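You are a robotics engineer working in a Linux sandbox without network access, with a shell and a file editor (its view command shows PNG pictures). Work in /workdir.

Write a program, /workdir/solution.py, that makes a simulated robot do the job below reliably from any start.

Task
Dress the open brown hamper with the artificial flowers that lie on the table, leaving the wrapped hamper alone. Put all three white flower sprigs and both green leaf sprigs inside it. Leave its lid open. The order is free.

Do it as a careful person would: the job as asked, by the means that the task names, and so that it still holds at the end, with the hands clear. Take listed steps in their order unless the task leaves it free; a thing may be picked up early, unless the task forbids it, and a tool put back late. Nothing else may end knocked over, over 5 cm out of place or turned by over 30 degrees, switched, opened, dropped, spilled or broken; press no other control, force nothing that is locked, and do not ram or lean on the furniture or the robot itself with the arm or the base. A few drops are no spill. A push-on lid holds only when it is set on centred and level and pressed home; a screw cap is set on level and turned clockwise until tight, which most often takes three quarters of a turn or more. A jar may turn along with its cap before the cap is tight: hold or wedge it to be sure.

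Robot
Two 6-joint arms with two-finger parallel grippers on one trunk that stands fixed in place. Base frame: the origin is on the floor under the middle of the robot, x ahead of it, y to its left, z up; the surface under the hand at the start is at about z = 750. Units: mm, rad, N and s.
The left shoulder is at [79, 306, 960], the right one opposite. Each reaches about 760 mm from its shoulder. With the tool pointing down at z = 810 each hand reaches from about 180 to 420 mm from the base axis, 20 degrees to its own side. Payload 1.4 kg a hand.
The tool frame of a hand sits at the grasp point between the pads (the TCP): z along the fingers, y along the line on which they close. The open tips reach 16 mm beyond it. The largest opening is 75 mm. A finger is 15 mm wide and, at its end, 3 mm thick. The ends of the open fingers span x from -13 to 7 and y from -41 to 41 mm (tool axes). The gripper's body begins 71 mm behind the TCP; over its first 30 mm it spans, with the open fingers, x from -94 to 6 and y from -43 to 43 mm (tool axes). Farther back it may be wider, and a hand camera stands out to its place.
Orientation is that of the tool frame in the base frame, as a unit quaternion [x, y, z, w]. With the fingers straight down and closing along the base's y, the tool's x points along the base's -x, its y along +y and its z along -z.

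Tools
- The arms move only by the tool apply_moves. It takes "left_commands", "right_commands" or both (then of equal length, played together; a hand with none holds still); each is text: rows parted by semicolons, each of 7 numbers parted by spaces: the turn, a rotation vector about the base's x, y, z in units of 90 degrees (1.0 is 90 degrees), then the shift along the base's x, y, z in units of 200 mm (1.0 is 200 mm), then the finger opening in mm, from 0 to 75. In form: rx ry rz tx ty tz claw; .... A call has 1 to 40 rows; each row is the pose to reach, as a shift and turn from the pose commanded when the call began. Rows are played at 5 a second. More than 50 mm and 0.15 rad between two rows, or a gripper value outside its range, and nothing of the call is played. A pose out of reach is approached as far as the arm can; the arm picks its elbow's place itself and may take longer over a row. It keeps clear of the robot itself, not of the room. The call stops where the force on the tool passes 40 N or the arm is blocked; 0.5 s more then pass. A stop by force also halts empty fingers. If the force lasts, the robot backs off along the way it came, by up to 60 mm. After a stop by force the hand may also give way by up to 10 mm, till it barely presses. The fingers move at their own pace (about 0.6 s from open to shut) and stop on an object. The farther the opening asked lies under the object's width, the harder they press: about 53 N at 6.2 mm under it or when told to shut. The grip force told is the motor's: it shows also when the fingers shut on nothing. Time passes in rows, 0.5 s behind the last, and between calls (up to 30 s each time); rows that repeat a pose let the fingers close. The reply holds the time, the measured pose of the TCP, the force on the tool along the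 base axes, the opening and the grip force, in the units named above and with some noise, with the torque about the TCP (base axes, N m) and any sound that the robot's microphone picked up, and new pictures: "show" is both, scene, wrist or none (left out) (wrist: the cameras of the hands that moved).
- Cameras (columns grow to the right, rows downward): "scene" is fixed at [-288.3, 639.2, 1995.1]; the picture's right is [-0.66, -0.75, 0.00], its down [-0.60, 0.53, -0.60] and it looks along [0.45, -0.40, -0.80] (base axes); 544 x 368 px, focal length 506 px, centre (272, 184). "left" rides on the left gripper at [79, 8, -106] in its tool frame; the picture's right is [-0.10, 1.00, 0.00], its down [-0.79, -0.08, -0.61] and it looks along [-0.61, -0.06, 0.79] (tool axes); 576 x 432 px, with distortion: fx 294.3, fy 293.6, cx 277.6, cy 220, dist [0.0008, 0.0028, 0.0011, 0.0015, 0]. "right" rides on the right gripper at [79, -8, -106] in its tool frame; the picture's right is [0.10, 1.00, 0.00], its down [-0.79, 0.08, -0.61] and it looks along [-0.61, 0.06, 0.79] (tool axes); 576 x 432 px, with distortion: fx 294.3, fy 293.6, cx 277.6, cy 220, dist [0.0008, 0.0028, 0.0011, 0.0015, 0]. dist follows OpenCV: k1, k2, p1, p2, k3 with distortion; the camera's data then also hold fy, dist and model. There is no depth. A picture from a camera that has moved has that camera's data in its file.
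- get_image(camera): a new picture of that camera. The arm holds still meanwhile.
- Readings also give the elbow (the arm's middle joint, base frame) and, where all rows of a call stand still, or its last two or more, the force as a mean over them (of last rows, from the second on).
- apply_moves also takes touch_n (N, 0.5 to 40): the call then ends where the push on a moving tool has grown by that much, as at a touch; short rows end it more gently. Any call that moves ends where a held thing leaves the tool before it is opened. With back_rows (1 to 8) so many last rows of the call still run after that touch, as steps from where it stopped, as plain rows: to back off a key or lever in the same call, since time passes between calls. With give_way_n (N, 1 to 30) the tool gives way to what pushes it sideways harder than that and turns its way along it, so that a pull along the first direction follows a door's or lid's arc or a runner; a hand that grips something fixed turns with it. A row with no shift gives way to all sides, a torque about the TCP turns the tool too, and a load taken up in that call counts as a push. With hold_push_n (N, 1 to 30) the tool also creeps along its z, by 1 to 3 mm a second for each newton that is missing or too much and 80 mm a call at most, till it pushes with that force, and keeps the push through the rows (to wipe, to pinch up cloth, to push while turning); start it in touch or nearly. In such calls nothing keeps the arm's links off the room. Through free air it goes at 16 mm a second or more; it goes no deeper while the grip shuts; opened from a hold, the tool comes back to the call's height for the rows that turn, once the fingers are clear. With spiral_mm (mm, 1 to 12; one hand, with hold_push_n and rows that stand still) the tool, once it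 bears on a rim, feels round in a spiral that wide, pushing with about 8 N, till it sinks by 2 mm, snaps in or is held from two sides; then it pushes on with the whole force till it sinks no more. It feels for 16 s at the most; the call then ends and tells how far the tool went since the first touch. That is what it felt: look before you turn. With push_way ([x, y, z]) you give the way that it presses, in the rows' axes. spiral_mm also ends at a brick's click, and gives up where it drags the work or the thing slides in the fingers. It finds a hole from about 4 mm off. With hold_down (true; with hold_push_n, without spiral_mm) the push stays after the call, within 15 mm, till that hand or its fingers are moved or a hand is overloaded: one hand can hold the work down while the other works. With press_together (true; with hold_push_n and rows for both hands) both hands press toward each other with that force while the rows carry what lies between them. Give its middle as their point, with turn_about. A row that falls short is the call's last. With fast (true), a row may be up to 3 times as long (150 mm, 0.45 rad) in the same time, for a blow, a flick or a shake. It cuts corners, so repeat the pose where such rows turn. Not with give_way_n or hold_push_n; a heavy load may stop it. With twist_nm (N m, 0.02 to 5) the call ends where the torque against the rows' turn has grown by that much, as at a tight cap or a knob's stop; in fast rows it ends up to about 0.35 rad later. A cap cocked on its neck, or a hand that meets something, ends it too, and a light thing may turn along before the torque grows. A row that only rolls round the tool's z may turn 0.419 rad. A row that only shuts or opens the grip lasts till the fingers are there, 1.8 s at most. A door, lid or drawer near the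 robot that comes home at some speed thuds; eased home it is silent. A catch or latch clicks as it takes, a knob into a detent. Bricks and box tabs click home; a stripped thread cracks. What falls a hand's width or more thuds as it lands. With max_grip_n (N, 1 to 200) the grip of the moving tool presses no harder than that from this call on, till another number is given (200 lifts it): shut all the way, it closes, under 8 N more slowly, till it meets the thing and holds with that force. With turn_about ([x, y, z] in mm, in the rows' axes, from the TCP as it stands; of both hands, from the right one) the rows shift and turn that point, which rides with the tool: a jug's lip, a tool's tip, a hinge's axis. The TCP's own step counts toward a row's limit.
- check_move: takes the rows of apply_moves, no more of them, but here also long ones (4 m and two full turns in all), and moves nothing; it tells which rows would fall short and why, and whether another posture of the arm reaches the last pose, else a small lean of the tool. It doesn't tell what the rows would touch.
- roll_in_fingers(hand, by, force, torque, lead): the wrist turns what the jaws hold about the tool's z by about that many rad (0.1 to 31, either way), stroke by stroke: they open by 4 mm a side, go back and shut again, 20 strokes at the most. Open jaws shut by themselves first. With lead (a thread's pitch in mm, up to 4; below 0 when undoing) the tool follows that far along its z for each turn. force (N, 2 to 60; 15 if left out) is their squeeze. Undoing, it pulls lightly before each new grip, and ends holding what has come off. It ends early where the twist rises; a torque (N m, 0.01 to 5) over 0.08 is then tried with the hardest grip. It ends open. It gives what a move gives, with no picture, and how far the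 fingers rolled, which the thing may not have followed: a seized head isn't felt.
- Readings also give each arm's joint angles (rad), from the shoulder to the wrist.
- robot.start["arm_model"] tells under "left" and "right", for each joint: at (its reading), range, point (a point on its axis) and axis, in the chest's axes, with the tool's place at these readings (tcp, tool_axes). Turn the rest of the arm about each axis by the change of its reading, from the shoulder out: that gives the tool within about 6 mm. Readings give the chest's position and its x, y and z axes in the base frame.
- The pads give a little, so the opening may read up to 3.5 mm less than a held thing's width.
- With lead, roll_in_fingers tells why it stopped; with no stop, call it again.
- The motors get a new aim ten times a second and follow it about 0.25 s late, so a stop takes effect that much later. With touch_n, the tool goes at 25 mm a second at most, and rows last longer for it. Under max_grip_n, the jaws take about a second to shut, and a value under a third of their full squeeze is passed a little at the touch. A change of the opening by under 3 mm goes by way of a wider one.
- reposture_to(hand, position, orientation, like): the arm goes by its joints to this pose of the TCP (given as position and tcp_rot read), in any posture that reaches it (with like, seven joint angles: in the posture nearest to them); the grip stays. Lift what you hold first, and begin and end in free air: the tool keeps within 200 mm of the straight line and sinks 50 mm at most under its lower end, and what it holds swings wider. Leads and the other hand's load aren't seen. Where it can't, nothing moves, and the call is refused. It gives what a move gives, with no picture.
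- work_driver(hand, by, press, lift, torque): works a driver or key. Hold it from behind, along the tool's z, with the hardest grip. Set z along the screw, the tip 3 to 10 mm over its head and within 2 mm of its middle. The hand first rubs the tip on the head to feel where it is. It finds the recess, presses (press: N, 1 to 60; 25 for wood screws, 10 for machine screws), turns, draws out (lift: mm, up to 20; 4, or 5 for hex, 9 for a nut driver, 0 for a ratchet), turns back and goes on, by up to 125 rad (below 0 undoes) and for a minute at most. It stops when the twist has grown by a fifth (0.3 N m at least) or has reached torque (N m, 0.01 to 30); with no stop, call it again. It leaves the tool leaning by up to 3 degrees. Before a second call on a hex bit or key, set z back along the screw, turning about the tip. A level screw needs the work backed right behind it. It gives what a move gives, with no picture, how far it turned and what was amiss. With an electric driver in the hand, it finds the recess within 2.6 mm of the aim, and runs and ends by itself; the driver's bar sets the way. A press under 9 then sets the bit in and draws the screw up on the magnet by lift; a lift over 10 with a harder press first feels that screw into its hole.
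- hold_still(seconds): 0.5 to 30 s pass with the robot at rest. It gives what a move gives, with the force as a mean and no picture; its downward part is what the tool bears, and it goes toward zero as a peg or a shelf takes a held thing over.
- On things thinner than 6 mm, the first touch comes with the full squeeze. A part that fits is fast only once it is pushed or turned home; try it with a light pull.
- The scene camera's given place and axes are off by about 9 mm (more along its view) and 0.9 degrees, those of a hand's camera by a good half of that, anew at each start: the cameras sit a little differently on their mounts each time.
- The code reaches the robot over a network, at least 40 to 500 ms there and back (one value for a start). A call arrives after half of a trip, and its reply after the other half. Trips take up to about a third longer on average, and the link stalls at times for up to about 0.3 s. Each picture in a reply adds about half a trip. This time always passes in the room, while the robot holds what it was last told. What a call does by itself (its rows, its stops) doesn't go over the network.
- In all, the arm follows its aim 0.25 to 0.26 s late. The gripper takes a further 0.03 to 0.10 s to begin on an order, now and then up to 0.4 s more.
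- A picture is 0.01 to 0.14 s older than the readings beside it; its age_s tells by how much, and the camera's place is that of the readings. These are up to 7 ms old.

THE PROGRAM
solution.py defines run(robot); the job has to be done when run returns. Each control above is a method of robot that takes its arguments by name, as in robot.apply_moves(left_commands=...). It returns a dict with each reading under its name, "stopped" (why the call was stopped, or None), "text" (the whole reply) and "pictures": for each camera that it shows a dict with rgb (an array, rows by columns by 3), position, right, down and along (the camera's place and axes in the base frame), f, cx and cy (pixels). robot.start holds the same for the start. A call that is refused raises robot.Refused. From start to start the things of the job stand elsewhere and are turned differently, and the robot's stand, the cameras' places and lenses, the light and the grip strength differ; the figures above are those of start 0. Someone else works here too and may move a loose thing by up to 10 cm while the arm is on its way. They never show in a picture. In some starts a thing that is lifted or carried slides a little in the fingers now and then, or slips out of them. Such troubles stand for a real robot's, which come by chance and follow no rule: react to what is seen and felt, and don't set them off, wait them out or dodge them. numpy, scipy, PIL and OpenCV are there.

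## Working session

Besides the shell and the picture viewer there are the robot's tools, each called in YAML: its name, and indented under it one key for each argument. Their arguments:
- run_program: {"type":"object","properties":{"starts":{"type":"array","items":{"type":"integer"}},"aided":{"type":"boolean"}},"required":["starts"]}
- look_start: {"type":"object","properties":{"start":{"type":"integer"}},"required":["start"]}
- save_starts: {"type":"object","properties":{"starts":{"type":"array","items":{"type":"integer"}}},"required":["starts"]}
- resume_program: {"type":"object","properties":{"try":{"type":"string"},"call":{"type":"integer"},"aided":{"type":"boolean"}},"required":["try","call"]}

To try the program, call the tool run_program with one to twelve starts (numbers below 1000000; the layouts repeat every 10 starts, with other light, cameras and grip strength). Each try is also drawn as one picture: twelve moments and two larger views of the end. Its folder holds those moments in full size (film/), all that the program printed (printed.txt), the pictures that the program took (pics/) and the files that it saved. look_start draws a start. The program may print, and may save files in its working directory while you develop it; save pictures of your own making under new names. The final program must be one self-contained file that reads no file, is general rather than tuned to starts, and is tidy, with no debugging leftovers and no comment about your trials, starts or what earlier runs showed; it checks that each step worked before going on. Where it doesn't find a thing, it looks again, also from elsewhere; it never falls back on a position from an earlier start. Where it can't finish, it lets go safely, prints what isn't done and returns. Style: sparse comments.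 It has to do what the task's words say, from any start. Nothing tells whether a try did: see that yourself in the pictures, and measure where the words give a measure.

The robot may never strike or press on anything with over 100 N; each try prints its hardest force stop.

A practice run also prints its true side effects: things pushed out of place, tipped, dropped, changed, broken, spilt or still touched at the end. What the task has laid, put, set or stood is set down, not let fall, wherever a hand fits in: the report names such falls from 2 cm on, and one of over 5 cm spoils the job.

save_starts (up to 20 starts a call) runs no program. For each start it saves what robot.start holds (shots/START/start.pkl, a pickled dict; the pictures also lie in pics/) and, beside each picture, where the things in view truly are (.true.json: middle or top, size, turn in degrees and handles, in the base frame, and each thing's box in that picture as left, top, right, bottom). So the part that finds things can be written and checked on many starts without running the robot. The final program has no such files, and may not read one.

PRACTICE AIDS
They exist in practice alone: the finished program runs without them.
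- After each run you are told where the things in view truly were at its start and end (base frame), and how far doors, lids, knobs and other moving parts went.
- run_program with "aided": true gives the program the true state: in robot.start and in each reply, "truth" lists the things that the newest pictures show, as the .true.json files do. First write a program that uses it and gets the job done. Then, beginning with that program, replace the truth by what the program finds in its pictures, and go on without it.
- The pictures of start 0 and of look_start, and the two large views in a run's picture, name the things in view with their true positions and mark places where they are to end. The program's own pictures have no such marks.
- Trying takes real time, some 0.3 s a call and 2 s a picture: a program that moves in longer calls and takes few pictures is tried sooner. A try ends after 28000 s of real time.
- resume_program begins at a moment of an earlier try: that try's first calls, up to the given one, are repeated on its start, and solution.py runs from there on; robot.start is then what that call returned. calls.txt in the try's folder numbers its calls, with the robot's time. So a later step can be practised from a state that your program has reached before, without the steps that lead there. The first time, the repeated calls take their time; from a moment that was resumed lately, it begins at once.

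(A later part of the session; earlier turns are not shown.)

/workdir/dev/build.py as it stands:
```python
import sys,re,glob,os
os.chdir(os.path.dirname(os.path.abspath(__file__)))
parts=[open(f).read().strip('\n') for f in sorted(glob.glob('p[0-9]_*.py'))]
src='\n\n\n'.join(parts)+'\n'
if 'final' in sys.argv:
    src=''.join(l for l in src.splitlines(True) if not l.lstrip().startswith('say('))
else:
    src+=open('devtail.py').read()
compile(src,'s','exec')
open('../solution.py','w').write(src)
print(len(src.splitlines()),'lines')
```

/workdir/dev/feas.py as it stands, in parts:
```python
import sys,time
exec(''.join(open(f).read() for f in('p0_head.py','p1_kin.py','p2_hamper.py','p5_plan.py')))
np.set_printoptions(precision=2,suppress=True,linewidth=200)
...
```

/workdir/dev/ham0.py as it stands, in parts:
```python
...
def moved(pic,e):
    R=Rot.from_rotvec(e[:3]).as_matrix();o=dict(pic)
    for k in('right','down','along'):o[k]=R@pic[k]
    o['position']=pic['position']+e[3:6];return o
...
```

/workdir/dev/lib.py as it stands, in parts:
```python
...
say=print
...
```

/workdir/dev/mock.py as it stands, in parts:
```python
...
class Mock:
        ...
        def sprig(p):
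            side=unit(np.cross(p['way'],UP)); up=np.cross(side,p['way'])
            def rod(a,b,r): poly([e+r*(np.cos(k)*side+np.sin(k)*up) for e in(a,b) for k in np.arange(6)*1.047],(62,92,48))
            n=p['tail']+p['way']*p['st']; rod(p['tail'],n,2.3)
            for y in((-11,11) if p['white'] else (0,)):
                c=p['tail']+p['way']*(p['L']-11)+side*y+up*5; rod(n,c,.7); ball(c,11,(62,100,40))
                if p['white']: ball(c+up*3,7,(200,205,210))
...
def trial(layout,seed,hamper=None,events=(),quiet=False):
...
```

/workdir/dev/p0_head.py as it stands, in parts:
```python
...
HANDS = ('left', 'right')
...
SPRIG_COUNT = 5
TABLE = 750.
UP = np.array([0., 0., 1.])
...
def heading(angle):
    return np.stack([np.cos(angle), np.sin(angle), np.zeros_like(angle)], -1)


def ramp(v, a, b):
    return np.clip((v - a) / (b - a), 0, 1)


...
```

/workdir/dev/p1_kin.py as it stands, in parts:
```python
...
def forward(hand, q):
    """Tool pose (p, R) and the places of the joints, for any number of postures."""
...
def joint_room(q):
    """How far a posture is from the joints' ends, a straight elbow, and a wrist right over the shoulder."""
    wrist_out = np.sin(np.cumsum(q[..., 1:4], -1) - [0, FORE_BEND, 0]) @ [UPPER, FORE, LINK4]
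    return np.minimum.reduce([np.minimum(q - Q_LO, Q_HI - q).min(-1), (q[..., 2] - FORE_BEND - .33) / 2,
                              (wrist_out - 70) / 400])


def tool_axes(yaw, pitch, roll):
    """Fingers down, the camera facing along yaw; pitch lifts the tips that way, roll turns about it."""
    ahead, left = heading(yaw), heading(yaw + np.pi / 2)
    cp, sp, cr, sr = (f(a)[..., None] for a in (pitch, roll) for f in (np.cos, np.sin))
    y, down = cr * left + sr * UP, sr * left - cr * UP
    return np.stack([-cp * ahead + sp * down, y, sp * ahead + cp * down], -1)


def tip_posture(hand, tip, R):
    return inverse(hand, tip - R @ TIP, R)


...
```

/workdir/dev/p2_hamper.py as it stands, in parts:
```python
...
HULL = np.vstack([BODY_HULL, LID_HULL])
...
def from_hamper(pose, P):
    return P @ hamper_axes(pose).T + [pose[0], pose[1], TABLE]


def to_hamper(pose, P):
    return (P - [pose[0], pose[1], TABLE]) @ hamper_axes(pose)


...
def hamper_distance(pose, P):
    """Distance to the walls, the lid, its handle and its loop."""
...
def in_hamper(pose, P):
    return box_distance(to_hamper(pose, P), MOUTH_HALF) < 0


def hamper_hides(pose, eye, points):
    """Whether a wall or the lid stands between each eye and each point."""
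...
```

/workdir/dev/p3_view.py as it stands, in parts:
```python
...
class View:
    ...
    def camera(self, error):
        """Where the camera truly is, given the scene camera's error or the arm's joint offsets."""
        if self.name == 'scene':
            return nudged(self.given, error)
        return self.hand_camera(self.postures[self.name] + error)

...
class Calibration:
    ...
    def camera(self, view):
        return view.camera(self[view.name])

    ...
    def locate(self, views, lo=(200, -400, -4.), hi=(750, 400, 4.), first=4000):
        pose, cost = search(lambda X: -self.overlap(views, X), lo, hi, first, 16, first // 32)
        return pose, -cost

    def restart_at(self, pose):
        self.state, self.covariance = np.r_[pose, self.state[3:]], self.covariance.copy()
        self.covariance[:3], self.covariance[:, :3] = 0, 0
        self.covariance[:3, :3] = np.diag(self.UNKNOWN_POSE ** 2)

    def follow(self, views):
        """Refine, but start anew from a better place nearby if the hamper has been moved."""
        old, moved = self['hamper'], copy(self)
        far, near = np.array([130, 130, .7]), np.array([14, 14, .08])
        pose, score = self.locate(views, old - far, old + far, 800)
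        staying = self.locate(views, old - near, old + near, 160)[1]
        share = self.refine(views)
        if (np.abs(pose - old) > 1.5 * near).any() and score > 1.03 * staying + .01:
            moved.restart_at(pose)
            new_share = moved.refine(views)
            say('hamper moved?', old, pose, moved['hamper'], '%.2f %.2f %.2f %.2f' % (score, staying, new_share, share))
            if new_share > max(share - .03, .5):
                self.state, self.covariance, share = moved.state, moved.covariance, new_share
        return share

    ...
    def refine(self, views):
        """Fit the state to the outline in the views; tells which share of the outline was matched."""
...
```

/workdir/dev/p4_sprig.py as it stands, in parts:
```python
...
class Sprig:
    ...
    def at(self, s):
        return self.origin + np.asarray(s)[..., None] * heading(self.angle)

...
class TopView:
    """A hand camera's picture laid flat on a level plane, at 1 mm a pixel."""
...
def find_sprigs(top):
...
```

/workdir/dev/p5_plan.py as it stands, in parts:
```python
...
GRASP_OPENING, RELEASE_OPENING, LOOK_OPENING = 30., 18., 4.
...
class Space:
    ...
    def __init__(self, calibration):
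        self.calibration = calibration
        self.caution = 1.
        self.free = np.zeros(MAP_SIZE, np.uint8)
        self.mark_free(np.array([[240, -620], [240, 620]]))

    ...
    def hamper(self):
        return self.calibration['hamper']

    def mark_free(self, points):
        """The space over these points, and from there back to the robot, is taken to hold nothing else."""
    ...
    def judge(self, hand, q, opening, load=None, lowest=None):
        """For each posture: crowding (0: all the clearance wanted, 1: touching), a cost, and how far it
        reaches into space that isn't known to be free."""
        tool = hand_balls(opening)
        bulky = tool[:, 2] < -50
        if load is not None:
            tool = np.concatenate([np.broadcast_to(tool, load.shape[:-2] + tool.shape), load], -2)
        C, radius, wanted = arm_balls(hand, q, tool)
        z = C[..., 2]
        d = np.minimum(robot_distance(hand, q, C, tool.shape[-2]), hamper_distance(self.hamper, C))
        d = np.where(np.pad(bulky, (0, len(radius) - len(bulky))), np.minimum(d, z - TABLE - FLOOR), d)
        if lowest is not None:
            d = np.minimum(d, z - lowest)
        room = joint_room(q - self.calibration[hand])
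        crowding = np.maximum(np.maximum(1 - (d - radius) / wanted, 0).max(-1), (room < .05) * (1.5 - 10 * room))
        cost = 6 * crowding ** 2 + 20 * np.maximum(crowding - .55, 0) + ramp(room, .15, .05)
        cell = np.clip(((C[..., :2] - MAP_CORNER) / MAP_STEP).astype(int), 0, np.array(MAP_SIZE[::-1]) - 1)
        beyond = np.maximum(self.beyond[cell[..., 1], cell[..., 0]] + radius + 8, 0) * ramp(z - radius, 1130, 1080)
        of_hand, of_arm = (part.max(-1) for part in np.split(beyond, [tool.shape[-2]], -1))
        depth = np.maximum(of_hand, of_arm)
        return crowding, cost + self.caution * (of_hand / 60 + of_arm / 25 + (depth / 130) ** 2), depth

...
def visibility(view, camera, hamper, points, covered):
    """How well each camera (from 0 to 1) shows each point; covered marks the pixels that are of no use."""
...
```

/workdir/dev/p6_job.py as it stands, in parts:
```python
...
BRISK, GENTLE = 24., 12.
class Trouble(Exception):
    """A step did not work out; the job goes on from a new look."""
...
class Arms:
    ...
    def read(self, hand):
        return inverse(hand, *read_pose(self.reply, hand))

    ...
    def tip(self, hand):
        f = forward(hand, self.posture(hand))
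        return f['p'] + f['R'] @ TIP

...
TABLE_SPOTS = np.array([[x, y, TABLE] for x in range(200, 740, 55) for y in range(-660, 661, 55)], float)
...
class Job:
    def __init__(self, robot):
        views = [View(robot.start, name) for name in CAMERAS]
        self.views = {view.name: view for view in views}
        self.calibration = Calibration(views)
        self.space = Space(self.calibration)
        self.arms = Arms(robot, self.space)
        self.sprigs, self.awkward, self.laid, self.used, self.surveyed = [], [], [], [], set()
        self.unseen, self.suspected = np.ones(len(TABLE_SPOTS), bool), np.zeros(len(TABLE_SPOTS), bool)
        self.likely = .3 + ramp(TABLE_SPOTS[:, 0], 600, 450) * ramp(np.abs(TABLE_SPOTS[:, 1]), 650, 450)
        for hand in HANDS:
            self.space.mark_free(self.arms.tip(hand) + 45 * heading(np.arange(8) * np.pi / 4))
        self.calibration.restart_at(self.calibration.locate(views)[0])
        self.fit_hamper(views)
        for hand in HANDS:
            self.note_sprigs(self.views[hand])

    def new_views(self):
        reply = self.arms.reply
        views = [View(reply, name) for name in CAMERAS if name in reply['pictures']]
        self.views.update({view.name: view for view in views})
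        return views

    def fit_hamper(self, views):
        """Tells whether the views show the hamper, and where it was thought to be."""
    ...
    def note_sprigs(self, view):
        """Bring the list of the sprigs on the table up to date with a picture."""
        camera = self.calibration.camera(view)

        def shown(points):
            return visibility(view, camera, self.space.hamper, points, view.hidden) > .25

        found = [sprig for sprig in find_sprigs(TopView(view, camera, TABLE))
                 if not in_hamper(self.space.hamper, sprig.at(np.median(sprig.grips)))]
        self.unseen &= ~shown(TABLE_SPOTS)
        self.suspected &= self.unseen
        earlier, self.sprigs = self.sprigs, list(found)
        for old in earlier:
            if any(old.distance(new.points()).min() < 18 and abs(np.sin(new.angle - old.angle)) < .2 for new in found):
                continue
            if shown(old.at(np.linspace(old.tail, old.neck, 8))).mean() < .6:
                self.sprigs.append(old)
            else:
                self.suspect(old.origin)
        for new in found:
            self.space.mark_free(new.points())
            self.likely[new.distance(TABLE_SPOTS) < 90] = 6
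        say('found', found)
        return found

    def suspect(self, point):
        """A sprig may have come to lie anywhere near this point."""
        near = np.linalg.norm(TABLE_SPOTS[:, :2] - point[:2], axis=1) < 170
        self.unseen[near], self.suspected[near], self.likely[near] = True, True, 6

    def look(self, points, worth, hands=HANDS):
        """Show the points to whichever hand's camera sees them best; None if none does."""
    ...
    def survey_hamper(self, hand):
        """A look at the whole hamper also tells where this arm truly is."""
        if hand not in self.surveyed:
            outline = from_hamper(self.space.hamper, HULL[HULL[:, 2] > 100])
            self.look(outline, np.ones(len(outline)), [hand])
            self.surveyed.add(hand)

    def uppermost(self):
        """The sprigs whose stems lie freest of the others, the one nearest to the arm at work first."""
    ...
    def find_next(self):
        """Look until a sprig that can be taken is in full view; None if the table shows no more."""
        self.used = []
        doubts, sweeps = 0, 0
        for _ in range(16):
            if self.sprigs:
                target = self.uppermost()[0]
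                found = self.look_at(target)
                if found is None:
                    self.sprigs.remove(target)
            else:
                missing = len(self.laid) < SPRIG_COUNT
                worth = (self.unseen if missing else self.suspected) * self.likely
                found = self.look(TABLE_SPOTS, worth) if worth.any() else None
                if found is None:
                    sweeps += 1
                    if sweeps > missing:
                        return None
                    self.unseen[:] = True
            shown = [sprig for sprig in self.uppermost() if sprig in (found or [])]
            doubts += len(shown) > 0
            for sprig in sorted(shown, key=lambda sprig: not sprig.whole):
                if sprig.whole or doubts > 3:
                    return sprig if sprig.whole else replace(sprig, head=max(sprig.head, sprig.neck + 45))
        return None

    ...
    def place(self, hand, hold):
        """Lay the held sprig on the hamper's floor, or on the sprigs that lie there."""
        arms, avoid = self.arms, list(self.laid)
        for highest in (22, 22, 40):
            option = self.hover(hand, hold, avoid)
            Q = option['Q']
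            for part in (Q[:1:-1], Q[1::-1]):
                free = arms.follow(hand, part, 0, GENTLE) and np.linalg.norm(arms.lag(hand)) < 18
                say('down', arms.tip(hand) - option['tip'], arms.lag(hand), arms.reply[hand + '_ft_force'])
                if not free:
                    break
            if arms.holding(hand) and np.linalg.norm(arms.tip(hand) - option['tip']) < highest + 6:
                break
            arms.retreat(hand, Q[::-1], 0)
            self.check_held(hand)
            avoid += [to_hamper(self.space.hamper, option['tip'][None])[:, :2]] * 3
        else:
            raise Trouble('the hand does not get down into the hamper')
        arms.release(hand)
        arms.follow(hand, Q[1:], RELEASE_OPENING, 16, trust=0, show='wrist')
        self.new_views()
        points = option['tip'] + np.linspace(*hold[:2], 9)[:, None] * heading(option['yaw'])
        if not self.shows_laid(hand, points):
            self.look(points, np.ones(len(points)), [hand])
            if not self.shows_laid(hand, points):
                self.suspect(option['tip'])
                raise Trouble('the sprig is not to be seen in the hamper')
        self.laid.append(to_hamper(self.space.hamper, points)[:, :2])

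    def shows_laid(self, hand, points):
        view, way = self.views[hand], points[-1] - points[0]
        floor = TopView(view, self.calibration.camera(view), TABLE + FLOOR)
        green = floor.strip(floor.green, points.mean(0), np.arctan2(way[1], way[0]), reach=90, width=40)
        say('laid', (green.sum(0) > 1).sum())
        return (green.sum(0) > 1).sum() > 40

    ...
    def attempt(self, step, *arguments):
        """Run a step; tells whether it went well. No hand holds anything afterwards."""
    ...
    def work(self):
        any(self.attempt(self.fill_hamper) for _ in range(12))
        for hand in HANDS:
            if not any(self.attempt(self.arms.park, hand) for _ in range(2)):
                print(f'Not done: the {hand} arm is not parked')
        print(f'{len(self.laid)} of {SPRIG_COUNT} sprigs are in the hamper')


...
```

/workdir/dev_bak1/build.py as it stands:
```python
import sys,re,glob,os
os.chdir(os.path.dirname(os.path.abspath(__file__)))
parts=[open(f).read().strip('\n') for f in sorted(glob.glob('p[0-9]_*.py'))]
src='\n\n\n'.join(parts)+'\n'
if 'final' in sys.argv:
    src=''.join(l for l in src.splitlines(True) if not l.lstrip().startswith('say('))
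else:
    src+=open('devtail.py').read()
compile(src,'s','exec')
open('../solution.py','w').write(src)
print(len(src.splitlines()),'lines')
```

View /workdir/viz/a.png

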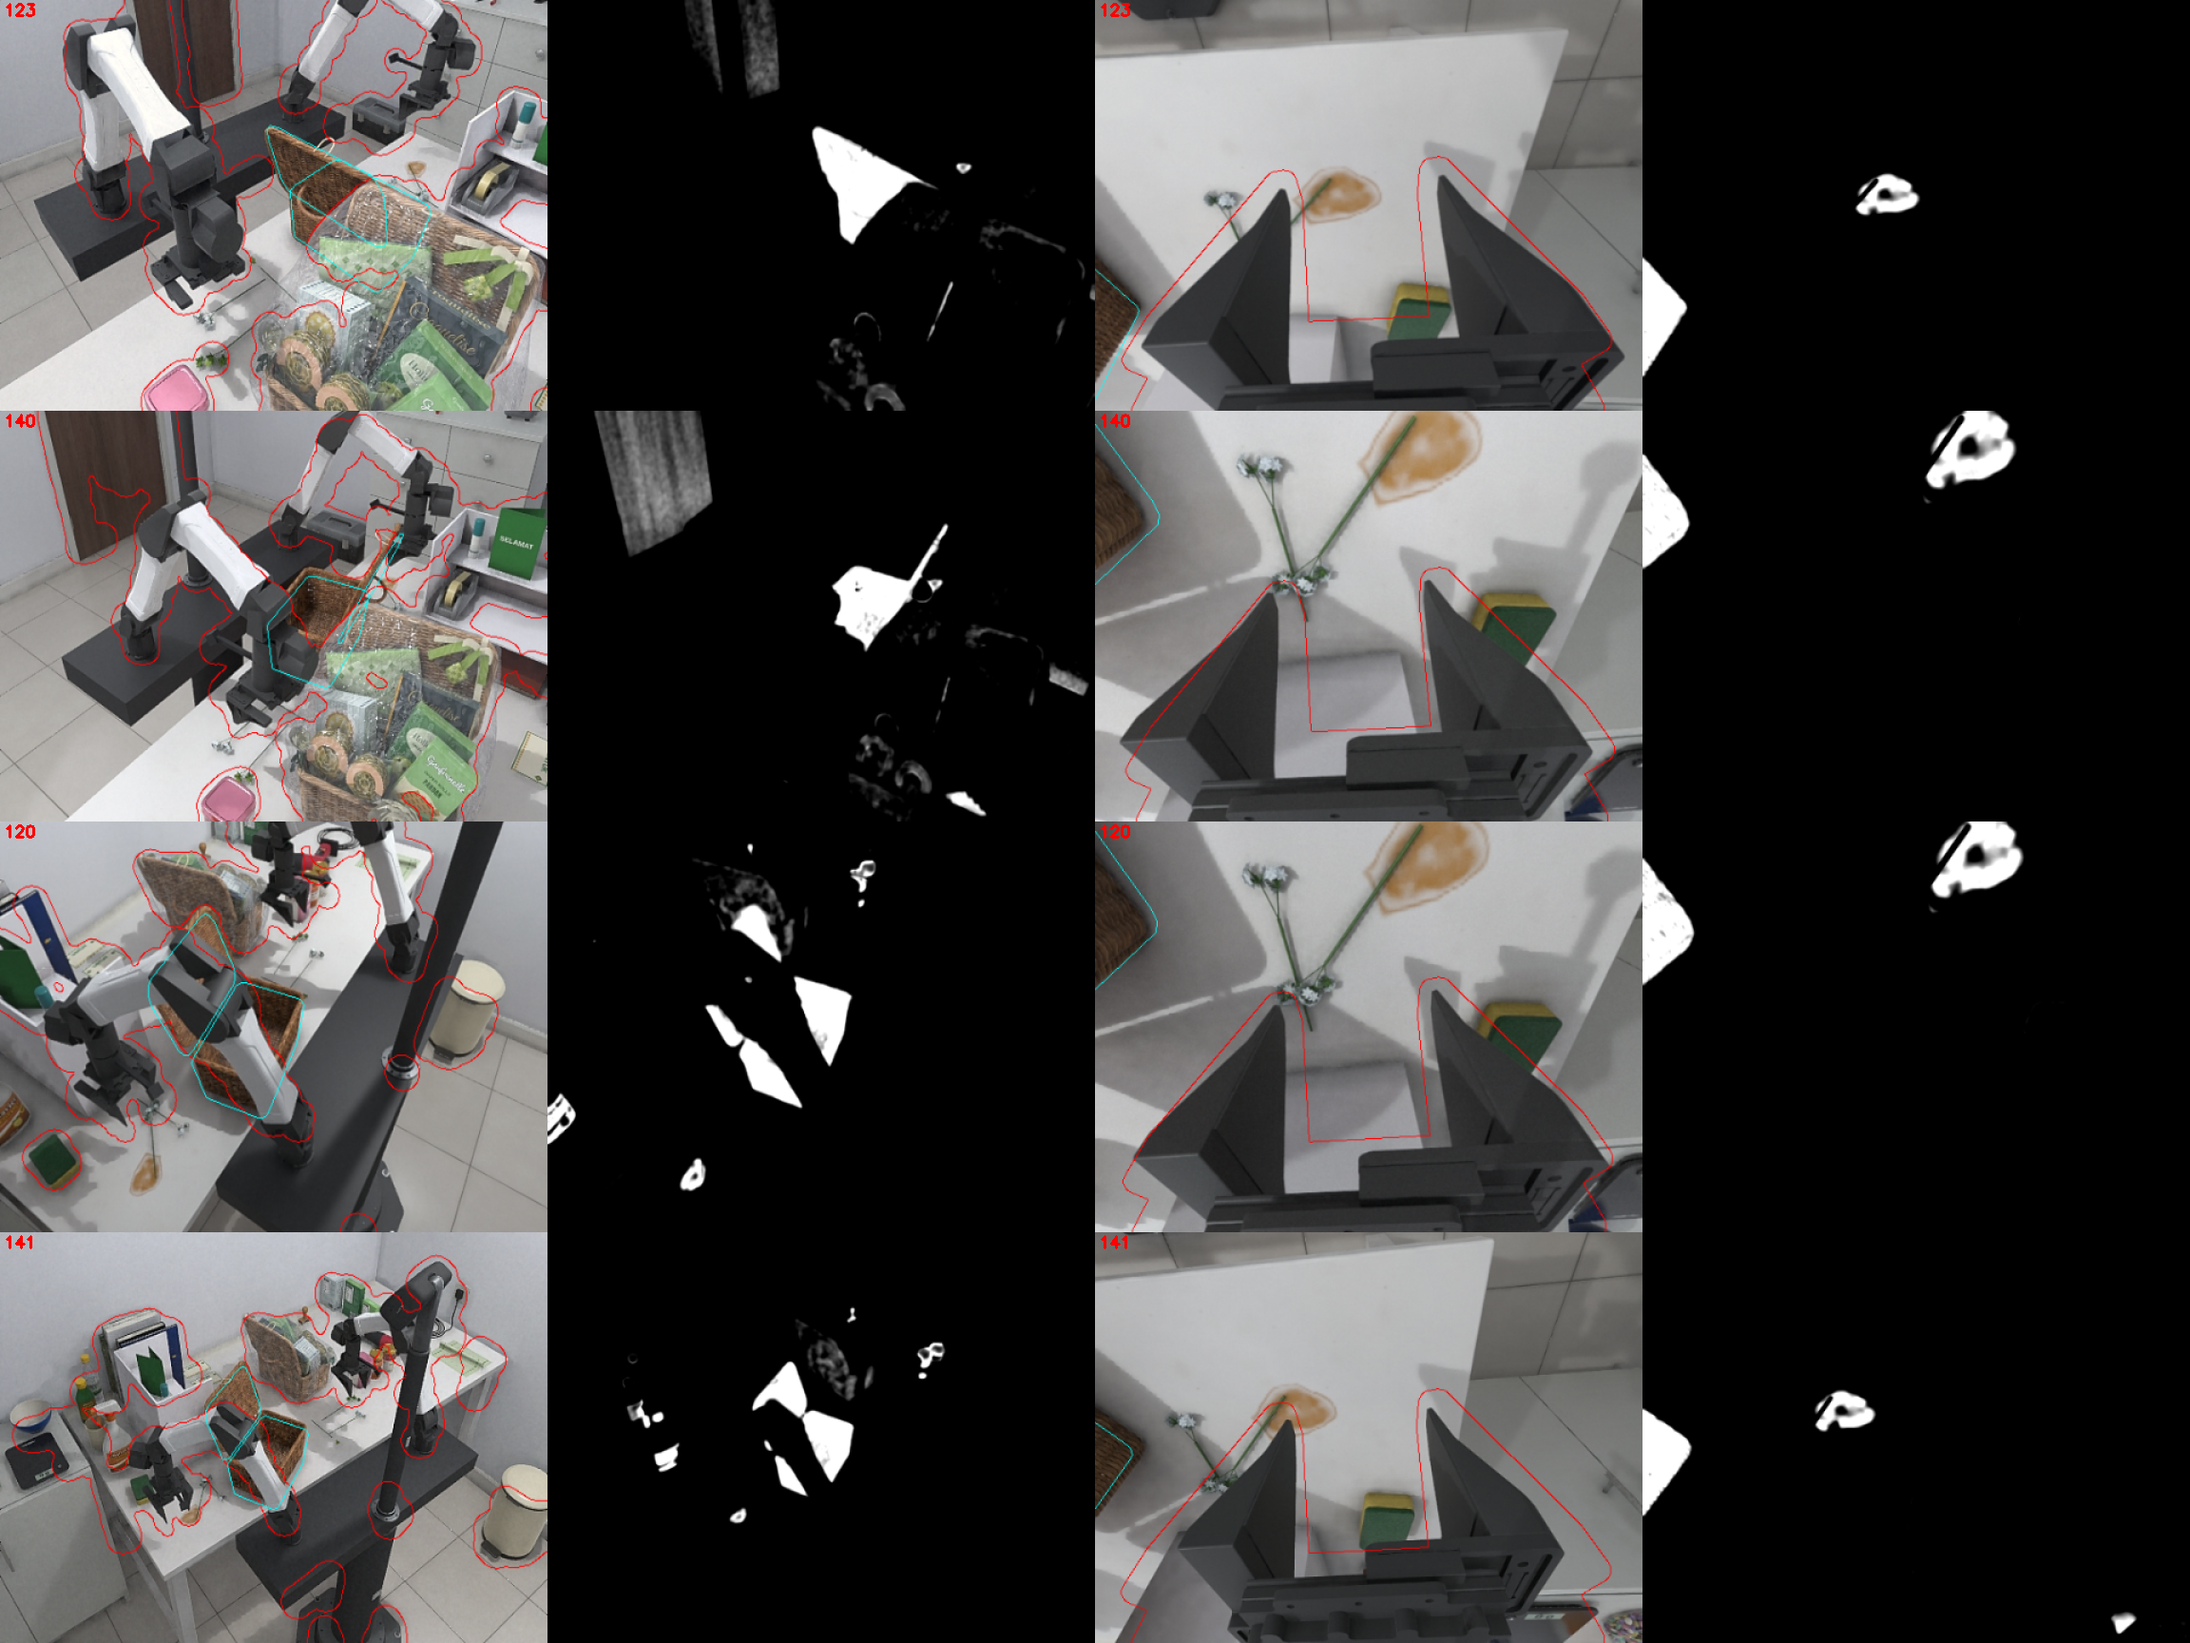

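```bash
cd /workdir/dev; export OMP_NUM_THREADS=1; python3 - <<'E'
def sub(f,a,b):
    s=open(f).read(); assert s.count(a)==1,(f,a,s.count(a)); open(f,'w').write(s.replace(a,b))
sub('p3_view.py','''        old, moved = self['hamper'], copy(self)
        far, near = np.array([130, 130, .7]), np.array([14, 14, .08])
        pose, score = self.locate(views, old - far, old + far, 800)
        staying = self.locate(views, old - near, old + near, 160)[1]
        share = self.refine(views)
        if (np.abs(pose - old)''','''        old, moved = self['hamper'], copy(self)
        far, near = np.array([130, 130, .7]), np.array([14, 14, .08])
        staying = moved.locate(views, old - near, old + near, 160)[1]
        share = self.refine(views)
        pose, score = moved.locate(views, old - far, old + far, 800) if share > .5 else moved.locate(views)
        pose[2] = old[2] + (pose[2] - old[2] + np.pi) % (2 * np.pi) - np.pi
        if (np.abs(pose - old)''')
sub('p3_view.py','start anew from a better place nearby if','start anew from a better place if')
sub('p5_plan.py','''        self.caution = 1.
''','''        self.caution = 1.
        self.berth = 30.  # kept from the hamper, on top of the clearance, till a hand has seen it
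''')
sub('p5_plan.py','hamper_distance(self.hamper, C))','hamper_distance(self.hamper, C) - self.berth)')
sub('p6_job.py','''        self.likely = .3 + ramp(TABLE_SPOTS[:, 0], 600, 450) * ramp(np.abs(TABLE_SPOTS[:, 1]), 650, 450)
        for hand in HANDS:
            self.space.mark_free(self.arms.tip(hand) + 45 * heading(np.arange(8) * np.pi / 4))
        self.calibration.restart_at(self.calibration.locate(views)[0])
        self.fit_hamper(views)
        for hand in HANDS:
            self.note_sprigs(self.views[hand])
''','''        self.likely = np.ones(len(TABLE_SPOTS))
        for hand in HANDS:
            self.space.mark_free(self.arms.tip(hand) + 45 * heading(np.arange(8) * np.pi / 4))

    def locate_hamper(self):
        views = list(self.views.values())
        pose, score = self.calibration.locate(views)
        self.calibration.restart_at(pose)
        say('locate', pose, score)
        return score > .08 and self.calibration.follow(views) > .5

    def peer_inward(self):
        """Raise both hands where they stand, and roll their cameras toward the middle of the table."""
        for hand, roll in zip(HANDS, (-.7, .7)):
            axes = tool_axes(np.zeros(2), np.zeros(2), np.array([0, roll]))
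            postures = tip_posture(hand, self.arms.tip(hand) + 90 * UP, axes)
            self.arms.follow(hand, postures, LOOK_OPENING, GENTLE, show='both')
            self.new_views()

    def take_stock(self):
        """Find the hamper, and the sprigs that are in view."""
        if not self.locate_hamper():
            self.peer_inward()
            if not self.locate_hamper():
                raise Trouble('the open hamper is not to be seen')
        self.space.mark_free(from_hamper(self.space.hamper, HULL))
        x, y, _ = np.abs(TABLE_SPOTS - [self.space.hamper[0], 0, 0]).T
        self.likely = .1 + ramp(x, 220, 110) * ramp(y, 650, 450)
        for hand in HANDS:
            self.note_sprigs(self.views[hand])
''')
sub('p6_job.py','''        camera = self.calibration.camera(view)

        def shown(points):
            return visibility(view, camera, self.space.hamper, points, view.hidden) > .25

        found = [sprig for sprig in find_sprigs(TopView(view, camera, TABLE))
                 if not in_hamper(self.space.hamper, sprig.at(np.median(sprig.grips)))]
        self.unseen &= ~shown(TABLE_SPOTS)
        self.suspected &= self.unseen
''','''        camera = self.calibration.camera(view)
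        top = TopView(view, camera, TABLE)

        def sight(points):
            return visibility(view, camera, self.space.hamper, points, view.hidden)

        found = [sprig for sprig in find_sprigs(top)
                 if not in_hamper(self.space.hamper, sprig.at(np.median(sprig.grips)))]
        green = top.places[top.stem & top.bright][::4]
        green = green[~hamper_hides(self.space.hamper, camera[0], green) & ~in_hamper(self.space.hamper, green)]
        glimpsed = (np.linalg.norm(TABLE_SPOTS[:, None] - green, axis=-1) < 50).sum(1) > 15
        self.likely[glimpsed] = 6
        self.unseen &= (sight(TABLE_SPOTS) < np.where(glimpsed, .8, .4)) & ~in_hamper(self.space.hamper, TABLE_SPOTS)
        self.suspected &= self.unseen
''')
sub('p6_job.py','if shown(old.at(np.linspace(old.tail, old.neck, 8))).mean() < .6:','if (sight(old.at(np.linspace(old.tail, old.neck, 8))) > .4).mean() < .6:')
sub('p6_job.py','''            self.surveyed.add(hand)
''','''            self.surveyed.add(hand)
            self.space.berth = 0.
''')
sub('p6_job.py','for _ in range(16):','for _ in range(24):')
sub('p6_job.py','''        any(self.attempt(self.fill_hamper) for _ in range(12))
        for hand in HANDS:
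            if not any(self.attempt(self.arms.park, hand) for _ in range(2)):
                print(f'Not done: the {hand} arm is not parked')
        print(f'{len(self.laid)} of {SPRIG_COUNT} sprigs are in the hamper')
''','''        if self.attempt(self.take_stock):
            any(self.attempt(self.fill_hamper) for _ in range(12))
            for hand in HANDS:
                if not any(self.attempt(self.arms.park, hand) for _ in range(2)):
                    print(f'Not done: the {hand} arm is not parked')
        if len(self.laid) < SPRIG_COUNT:
            print(f'Not done: {SPRIG_COUNT - len(self.laid)} of the {SPRIG_COUNT} sprigs were not laid in the hamper')
        else:
            print('Done: the sprigs are in the hamper')
''')
E
python3 - <<'E'
import sys; sys.path.insert(0,'/workdir/dev')
from lib import *
R=tool_axes(np.zeros(2),np.zeros(2),np.array([0,-.7])); print(R[1].round(2)*10)
for h,p,r in (('left',[378,409,870],-.7),('left',[301,566,870],-.7),('left',[386,223,870],-.7),('right',[399,-300,870],.7)):
    q=tip_posture(h,np.array(p)+90*UP,tool_axes(np.zeros(2),np.zeros(2),np.array([0,r]))); print(q,joint_room(q)*10,forward(h,q)['wrist'])
E
python3 events.py 2 15 14 > /tmp/e14.txt 2>&1 &  python3 events.py 2 15 13 > /tmp/e13.txt 2>&1; wait; grep "look \|found\|RESULT" /tmp/e14.txt | cut -c1-200; tail -1 /tmp/e13.txt; grep -n "given up" -B12 /tmp/e13.txt | cut -c1-200
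```

```text
[[-10.    0.   -0. ]
 [ -0.    7.6  -6.4]
 [ -0.   -6.4  -7.6]]
[[ 0.3  0.4  1.3  1.4  0.   0.3]
 [ 0.6  0.8  1.   1.8 -0.6  0.7]] [ 1.5 -2.9] [[ 422.   409.  1142.3]
 [ 422.   526.4 1099.4]]
[[ 0.8  0.5  1.3  1.4  0.   0.8]
 [ 0.9  1.3  0.1  2.4 -0.4  1.1]] [ 1.2 -8.6] [[ 345.   566.  1142.3]
 [ 331.9  665.8 1090.6]]
[[-0.2  0.4  1.3  1.4  0.  -0.2]
 [ 0.1  0.4  1.5  1.3 -0.7  0.1]] [1.5 2.2] [[ 430.   223.  1142.3]
 [ 430.   340.4 1099.4]]
[[ 0.   0.4  1.3  1.4  0.   0. ]
 [-0.3  0.6  1.3  1.5  0.7 -0.4]] [ 1.4 -0. ] [[ 443.  -300.  1142.3]
 [ 443.  -417.4 1099.4]]
[0 t0] found []
[0 t0] found [<[ 472. -153.] a181 L108 st69 r22>]
[0 t0] look right gain 0.82 cost -16.2
[3 t11] found [<[ 521. -154.] a179 L149 st135 r22>]
[3 t11] look right gain 1.00 cost -19.5
[4 t16] found [<[ 507. -153.] a180 L173 st133 r22 W>, <[ 494. -195.] a86 L65 st62 r22>, <[ 564. -212.] a95 L55 st52 r22>]
[16 t45] look right gain 0.98 cost -19.3
[17 t50] found [<[ 568. -297.] a275 L224 st155 r22 W>, <[ 488. -258.] a266 L190 st141 r22 W>]
[29 t81] look right gain 1.00 cost -18.9
[31 t90] found [<[ 569. -293.] a274 L220 st164 r22 W>]
[44 t123] look left gain 0.34 cost -5.9
[48 t143] found [<[538. 392.] a316 L188 st134 r22 W>, <[559. 344.] a180 L166 st108 r22 W>]
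[48 t143] look left gain 0.85 cost -16.5
[49 t147] found []
[62 t182] look left gain 1.00 cost -19.7
[63 t186] found [<[550. 349.] a181 L165 st119 r22 W>]
[70 t204] look left gain 1.00 cost -19.5
[71 t209] found [<[546. 348.] a181 L166 st81 r22 W>]
[84 t244] look left gain 0.81 cost -15.7
[85 t249] found []
[85 t249] look left gain 1.00 cost -19.9
[86 t252] found []
RESULT 6 445 None 5 t260 calls 88 pics 56 cpu 46 {'joint': 9, 'self': (40, 1), 'hamper': (15, 44), 'organiser': (43, 68), 'wrapped': (61, 37), 'tin': (43, 36), 'jar': (129, 37), 'arms': (313, 44)} fal
RESULT 9 9 None 5 t463 calls 127 pics 91 cpu 86 {'joint': 9, 'self': (20, 99), 'hamper': (11, 18), 'organiser': (39, 41), 'wrapped': (60, 71), 'tin': (43, 72), 'jar': (129, 72), 'arms': (213, 116)} falls [3, 6, 6, 6, 4] []
27-[12 t46] hamper [423.7  10.9 206.1] share 0.99 [array([-0. , -0.1, -0. , -0.2,  0.4,  0.1]), array([-0.1,  0.1, -0. , -1.1, -2.3,  1.4])]
28-[12 t46] place [ 6.7 -6.9 -0.2  1.2  0.  -3.6  2.3] cost 0.0 crowding -0.00
29-[13 t49] down [ 0.3  1.1 65.3] [0.1 1.1 5.2] [0. 0. 0.]
30-[14 t51] down [0.  2.1 3. ] [-0.1  2.1  3. ] [0. 0. 0.]
31-[17 t56] EVENT moved hamper
32-[17 t57] laid 0
33-[17 t57] look right gain 1.00 cost -19.9
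34-[17 t57] path 0.2 -0.00 -0.00 0.00
35-[18 t59] hamper moved? [423.7  10.9   3.6] [511.3  19.8   3.5] [510.7  19.5   3.5] 1.03 0.65 0.90 0.10
36-[18 t59] hamper [510.7  19.5 197.9] share 0.90 [array([-0. , -0.1, -0. , -0.2,  0.4,  0.1]), array([-0. ,  0.1, -0.1, -1.1, -2.3,  1.4])]
37-[18 t59] found []
38-[18 t59] laid 0
39:Step given up: the sprig is not to be seen in the hamper
```

```bash
cd /workdir/dev; export OMP_NUM_THREADS=1; cat > ed.py <<'E'
def sub(f,a,b):
    s=open(f).read(); assert s.count(a)==1,(f,a,s.count(a)); open(f,'w').write(s.replace(a,b))
E
python3 - <<'E'
from ed import sub
sub('p6_job.py','''and roll their cameras toward the middle of the table."""
        for hand, roll in zip(HANDS, (-.7, .7)):
            axes = tool_axes(np.zeros(2), np.zeros(2), np.array([0, roll]))
''','''and turn their cameras toward the middle of the table."""
        for hand, yaw in zip(HANDS, (-1., 1.)):
            axes = tool_axes(np.array([0, yaw]), np.zeros(2), np.zeros(2))
''')
sub('p6_job.py','''        points = option['tip'] + np.linspace(*hold[:2], 9)[:, None] * heading(option['yaw'])
        if not self.shows_laid(hand, points):
            self.look(points, np.ones(len(points)), [hand])
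            if not self.shows_laid(hand, points):
                self.suspect(option['tip'])
                raise Trouble('the sprig is not to be seen in the hamper')
        self.laid.append(to_hamper(self.space.hamper, points)[:, :2])

    def shows_laid(self, hand, points):
        view, way = self.views[hand], points[-1] - points[0]
''','''        points = option['tip'] + np.linspace(*hold[:2], 9)[:, None] * heading(option['yaw'])
        inside = to_hamper(self.space.hamper, points)
        if not self.shows_laid(hand, inside):
            self.look(points, np.ones(len(points)), [hand])
            if not self.shows_laid(hand, inside):
                self.suspect(option['tip'])
                raise Trouble('the sprig is not to be seen in the hamper')
        self.laid.append(inside[:, :2])

    def shows_laid(self, hand, inside):
        """Whether the hand's picture shows a sprig along these points of the hamper's frame."""
        points = from_hamper(self.space.hamper, inside)
        view, way = self.views[hand], points[-1] - points[0]
''')
E
python3 build.py; cat > t12.py <<'E'
import mock,sys
from mock import *
orig=Job.locate_hamper
def once(self):
    ok=orig(self); n=getattr(self,'n',0); self.n=n+1
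    return ok and n>0
Job.locate_hamper=once
for a in sys.argv[1:]: trial(int(a),int(a),quiet=True)
E
(python3 t12.py 0 2 3 > /tmp/a0.txt 2>&1 &  python3 t12.py 1 4 9 > /tmp/a1.txt 2>&1; wait); cat /tmp/a0.txt /tmp/a1.txt
```

```text
1419 lines
RESULT 0 0 None 5 t284 calls 87 pics 57 cpu 61 {'joint': 9, 'self': (38, 87), 'hamper': (14, 84), 'organiser': (18, 1), 'wrapped': (27, 3), 'tin': (43, 61), 'jar': (129, 61), 'arms': (180, 37)} falls [3, 3, 4, 10, 5] ['Done: the sprigs are in the hamper']
RESULT 2 2 None 5 t283 calls 86 pics 55 cpu 58 {'joint': 9, 'self': (39, 72), 'hamper': (5, 34), 'organiser': (43, 78), 'wrapped': (54, 29), 'tin': (43, 28), 'jar': (129, 28), 'arms': (236, 16)} falls [5, 2, 5, 6, 3] ['Done: the sprigs are in the hamper']
RESULT 3 3 None 5 t386 calls 109 pics 71 cpu 79 {'joint': 9, 'self': (40, 94), 'hamper': (8, 87), 'organiser': (43, 100), 'wrapped': (43, 53), 'tin': (40, 54), 'jar': (126, 54), 'arms': (171, 45)} falls [9, 11, 10, 4, 5] ['Done: the sprigs are in the hamper']
RESULT 1 1 None 5 t283 calls 88 pics 51 cpu 69 {'joint': 9, 'self': (43, 56), 'hamper': (6, 81), 'organiser': (24, 81), 'wrapped': (57, 32), 'tin': (43, 31), 'jar': (121, 32), 'arms': (145, 7)} falls [5, 3, 6, 5, 2] ['Done: the sprigs are in the hamper']
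RESULT 4 4 None 5 t307 calls 93 pics 57 cpu 60 {'joint': 9, 'self': (20, 74), 'hamper': (12, 91), 'organiser': (13, 82), 'wrapped': (27, 31), 'tin': (43, 60), 'jar': (129, 60), 'arms': (309, 26)} falls [5, 4, 2, 4, 9] ['Done: the sprigs are in the hamper']
RESULT 9 9 None 5 t277 calls 88 pics 51 cpu 50 {'joint': 9, 'self': (26, 5), 'hamper': (17, 54), 'organiser': (43, 62), 'wrapped': (56, 31), 'tin': (43, 32), 'jar': (126, 30), 'arms': (295, 6)} falls [3, 4, 4, 5, 3] ['Done: the sprigs are in the hamper']
```

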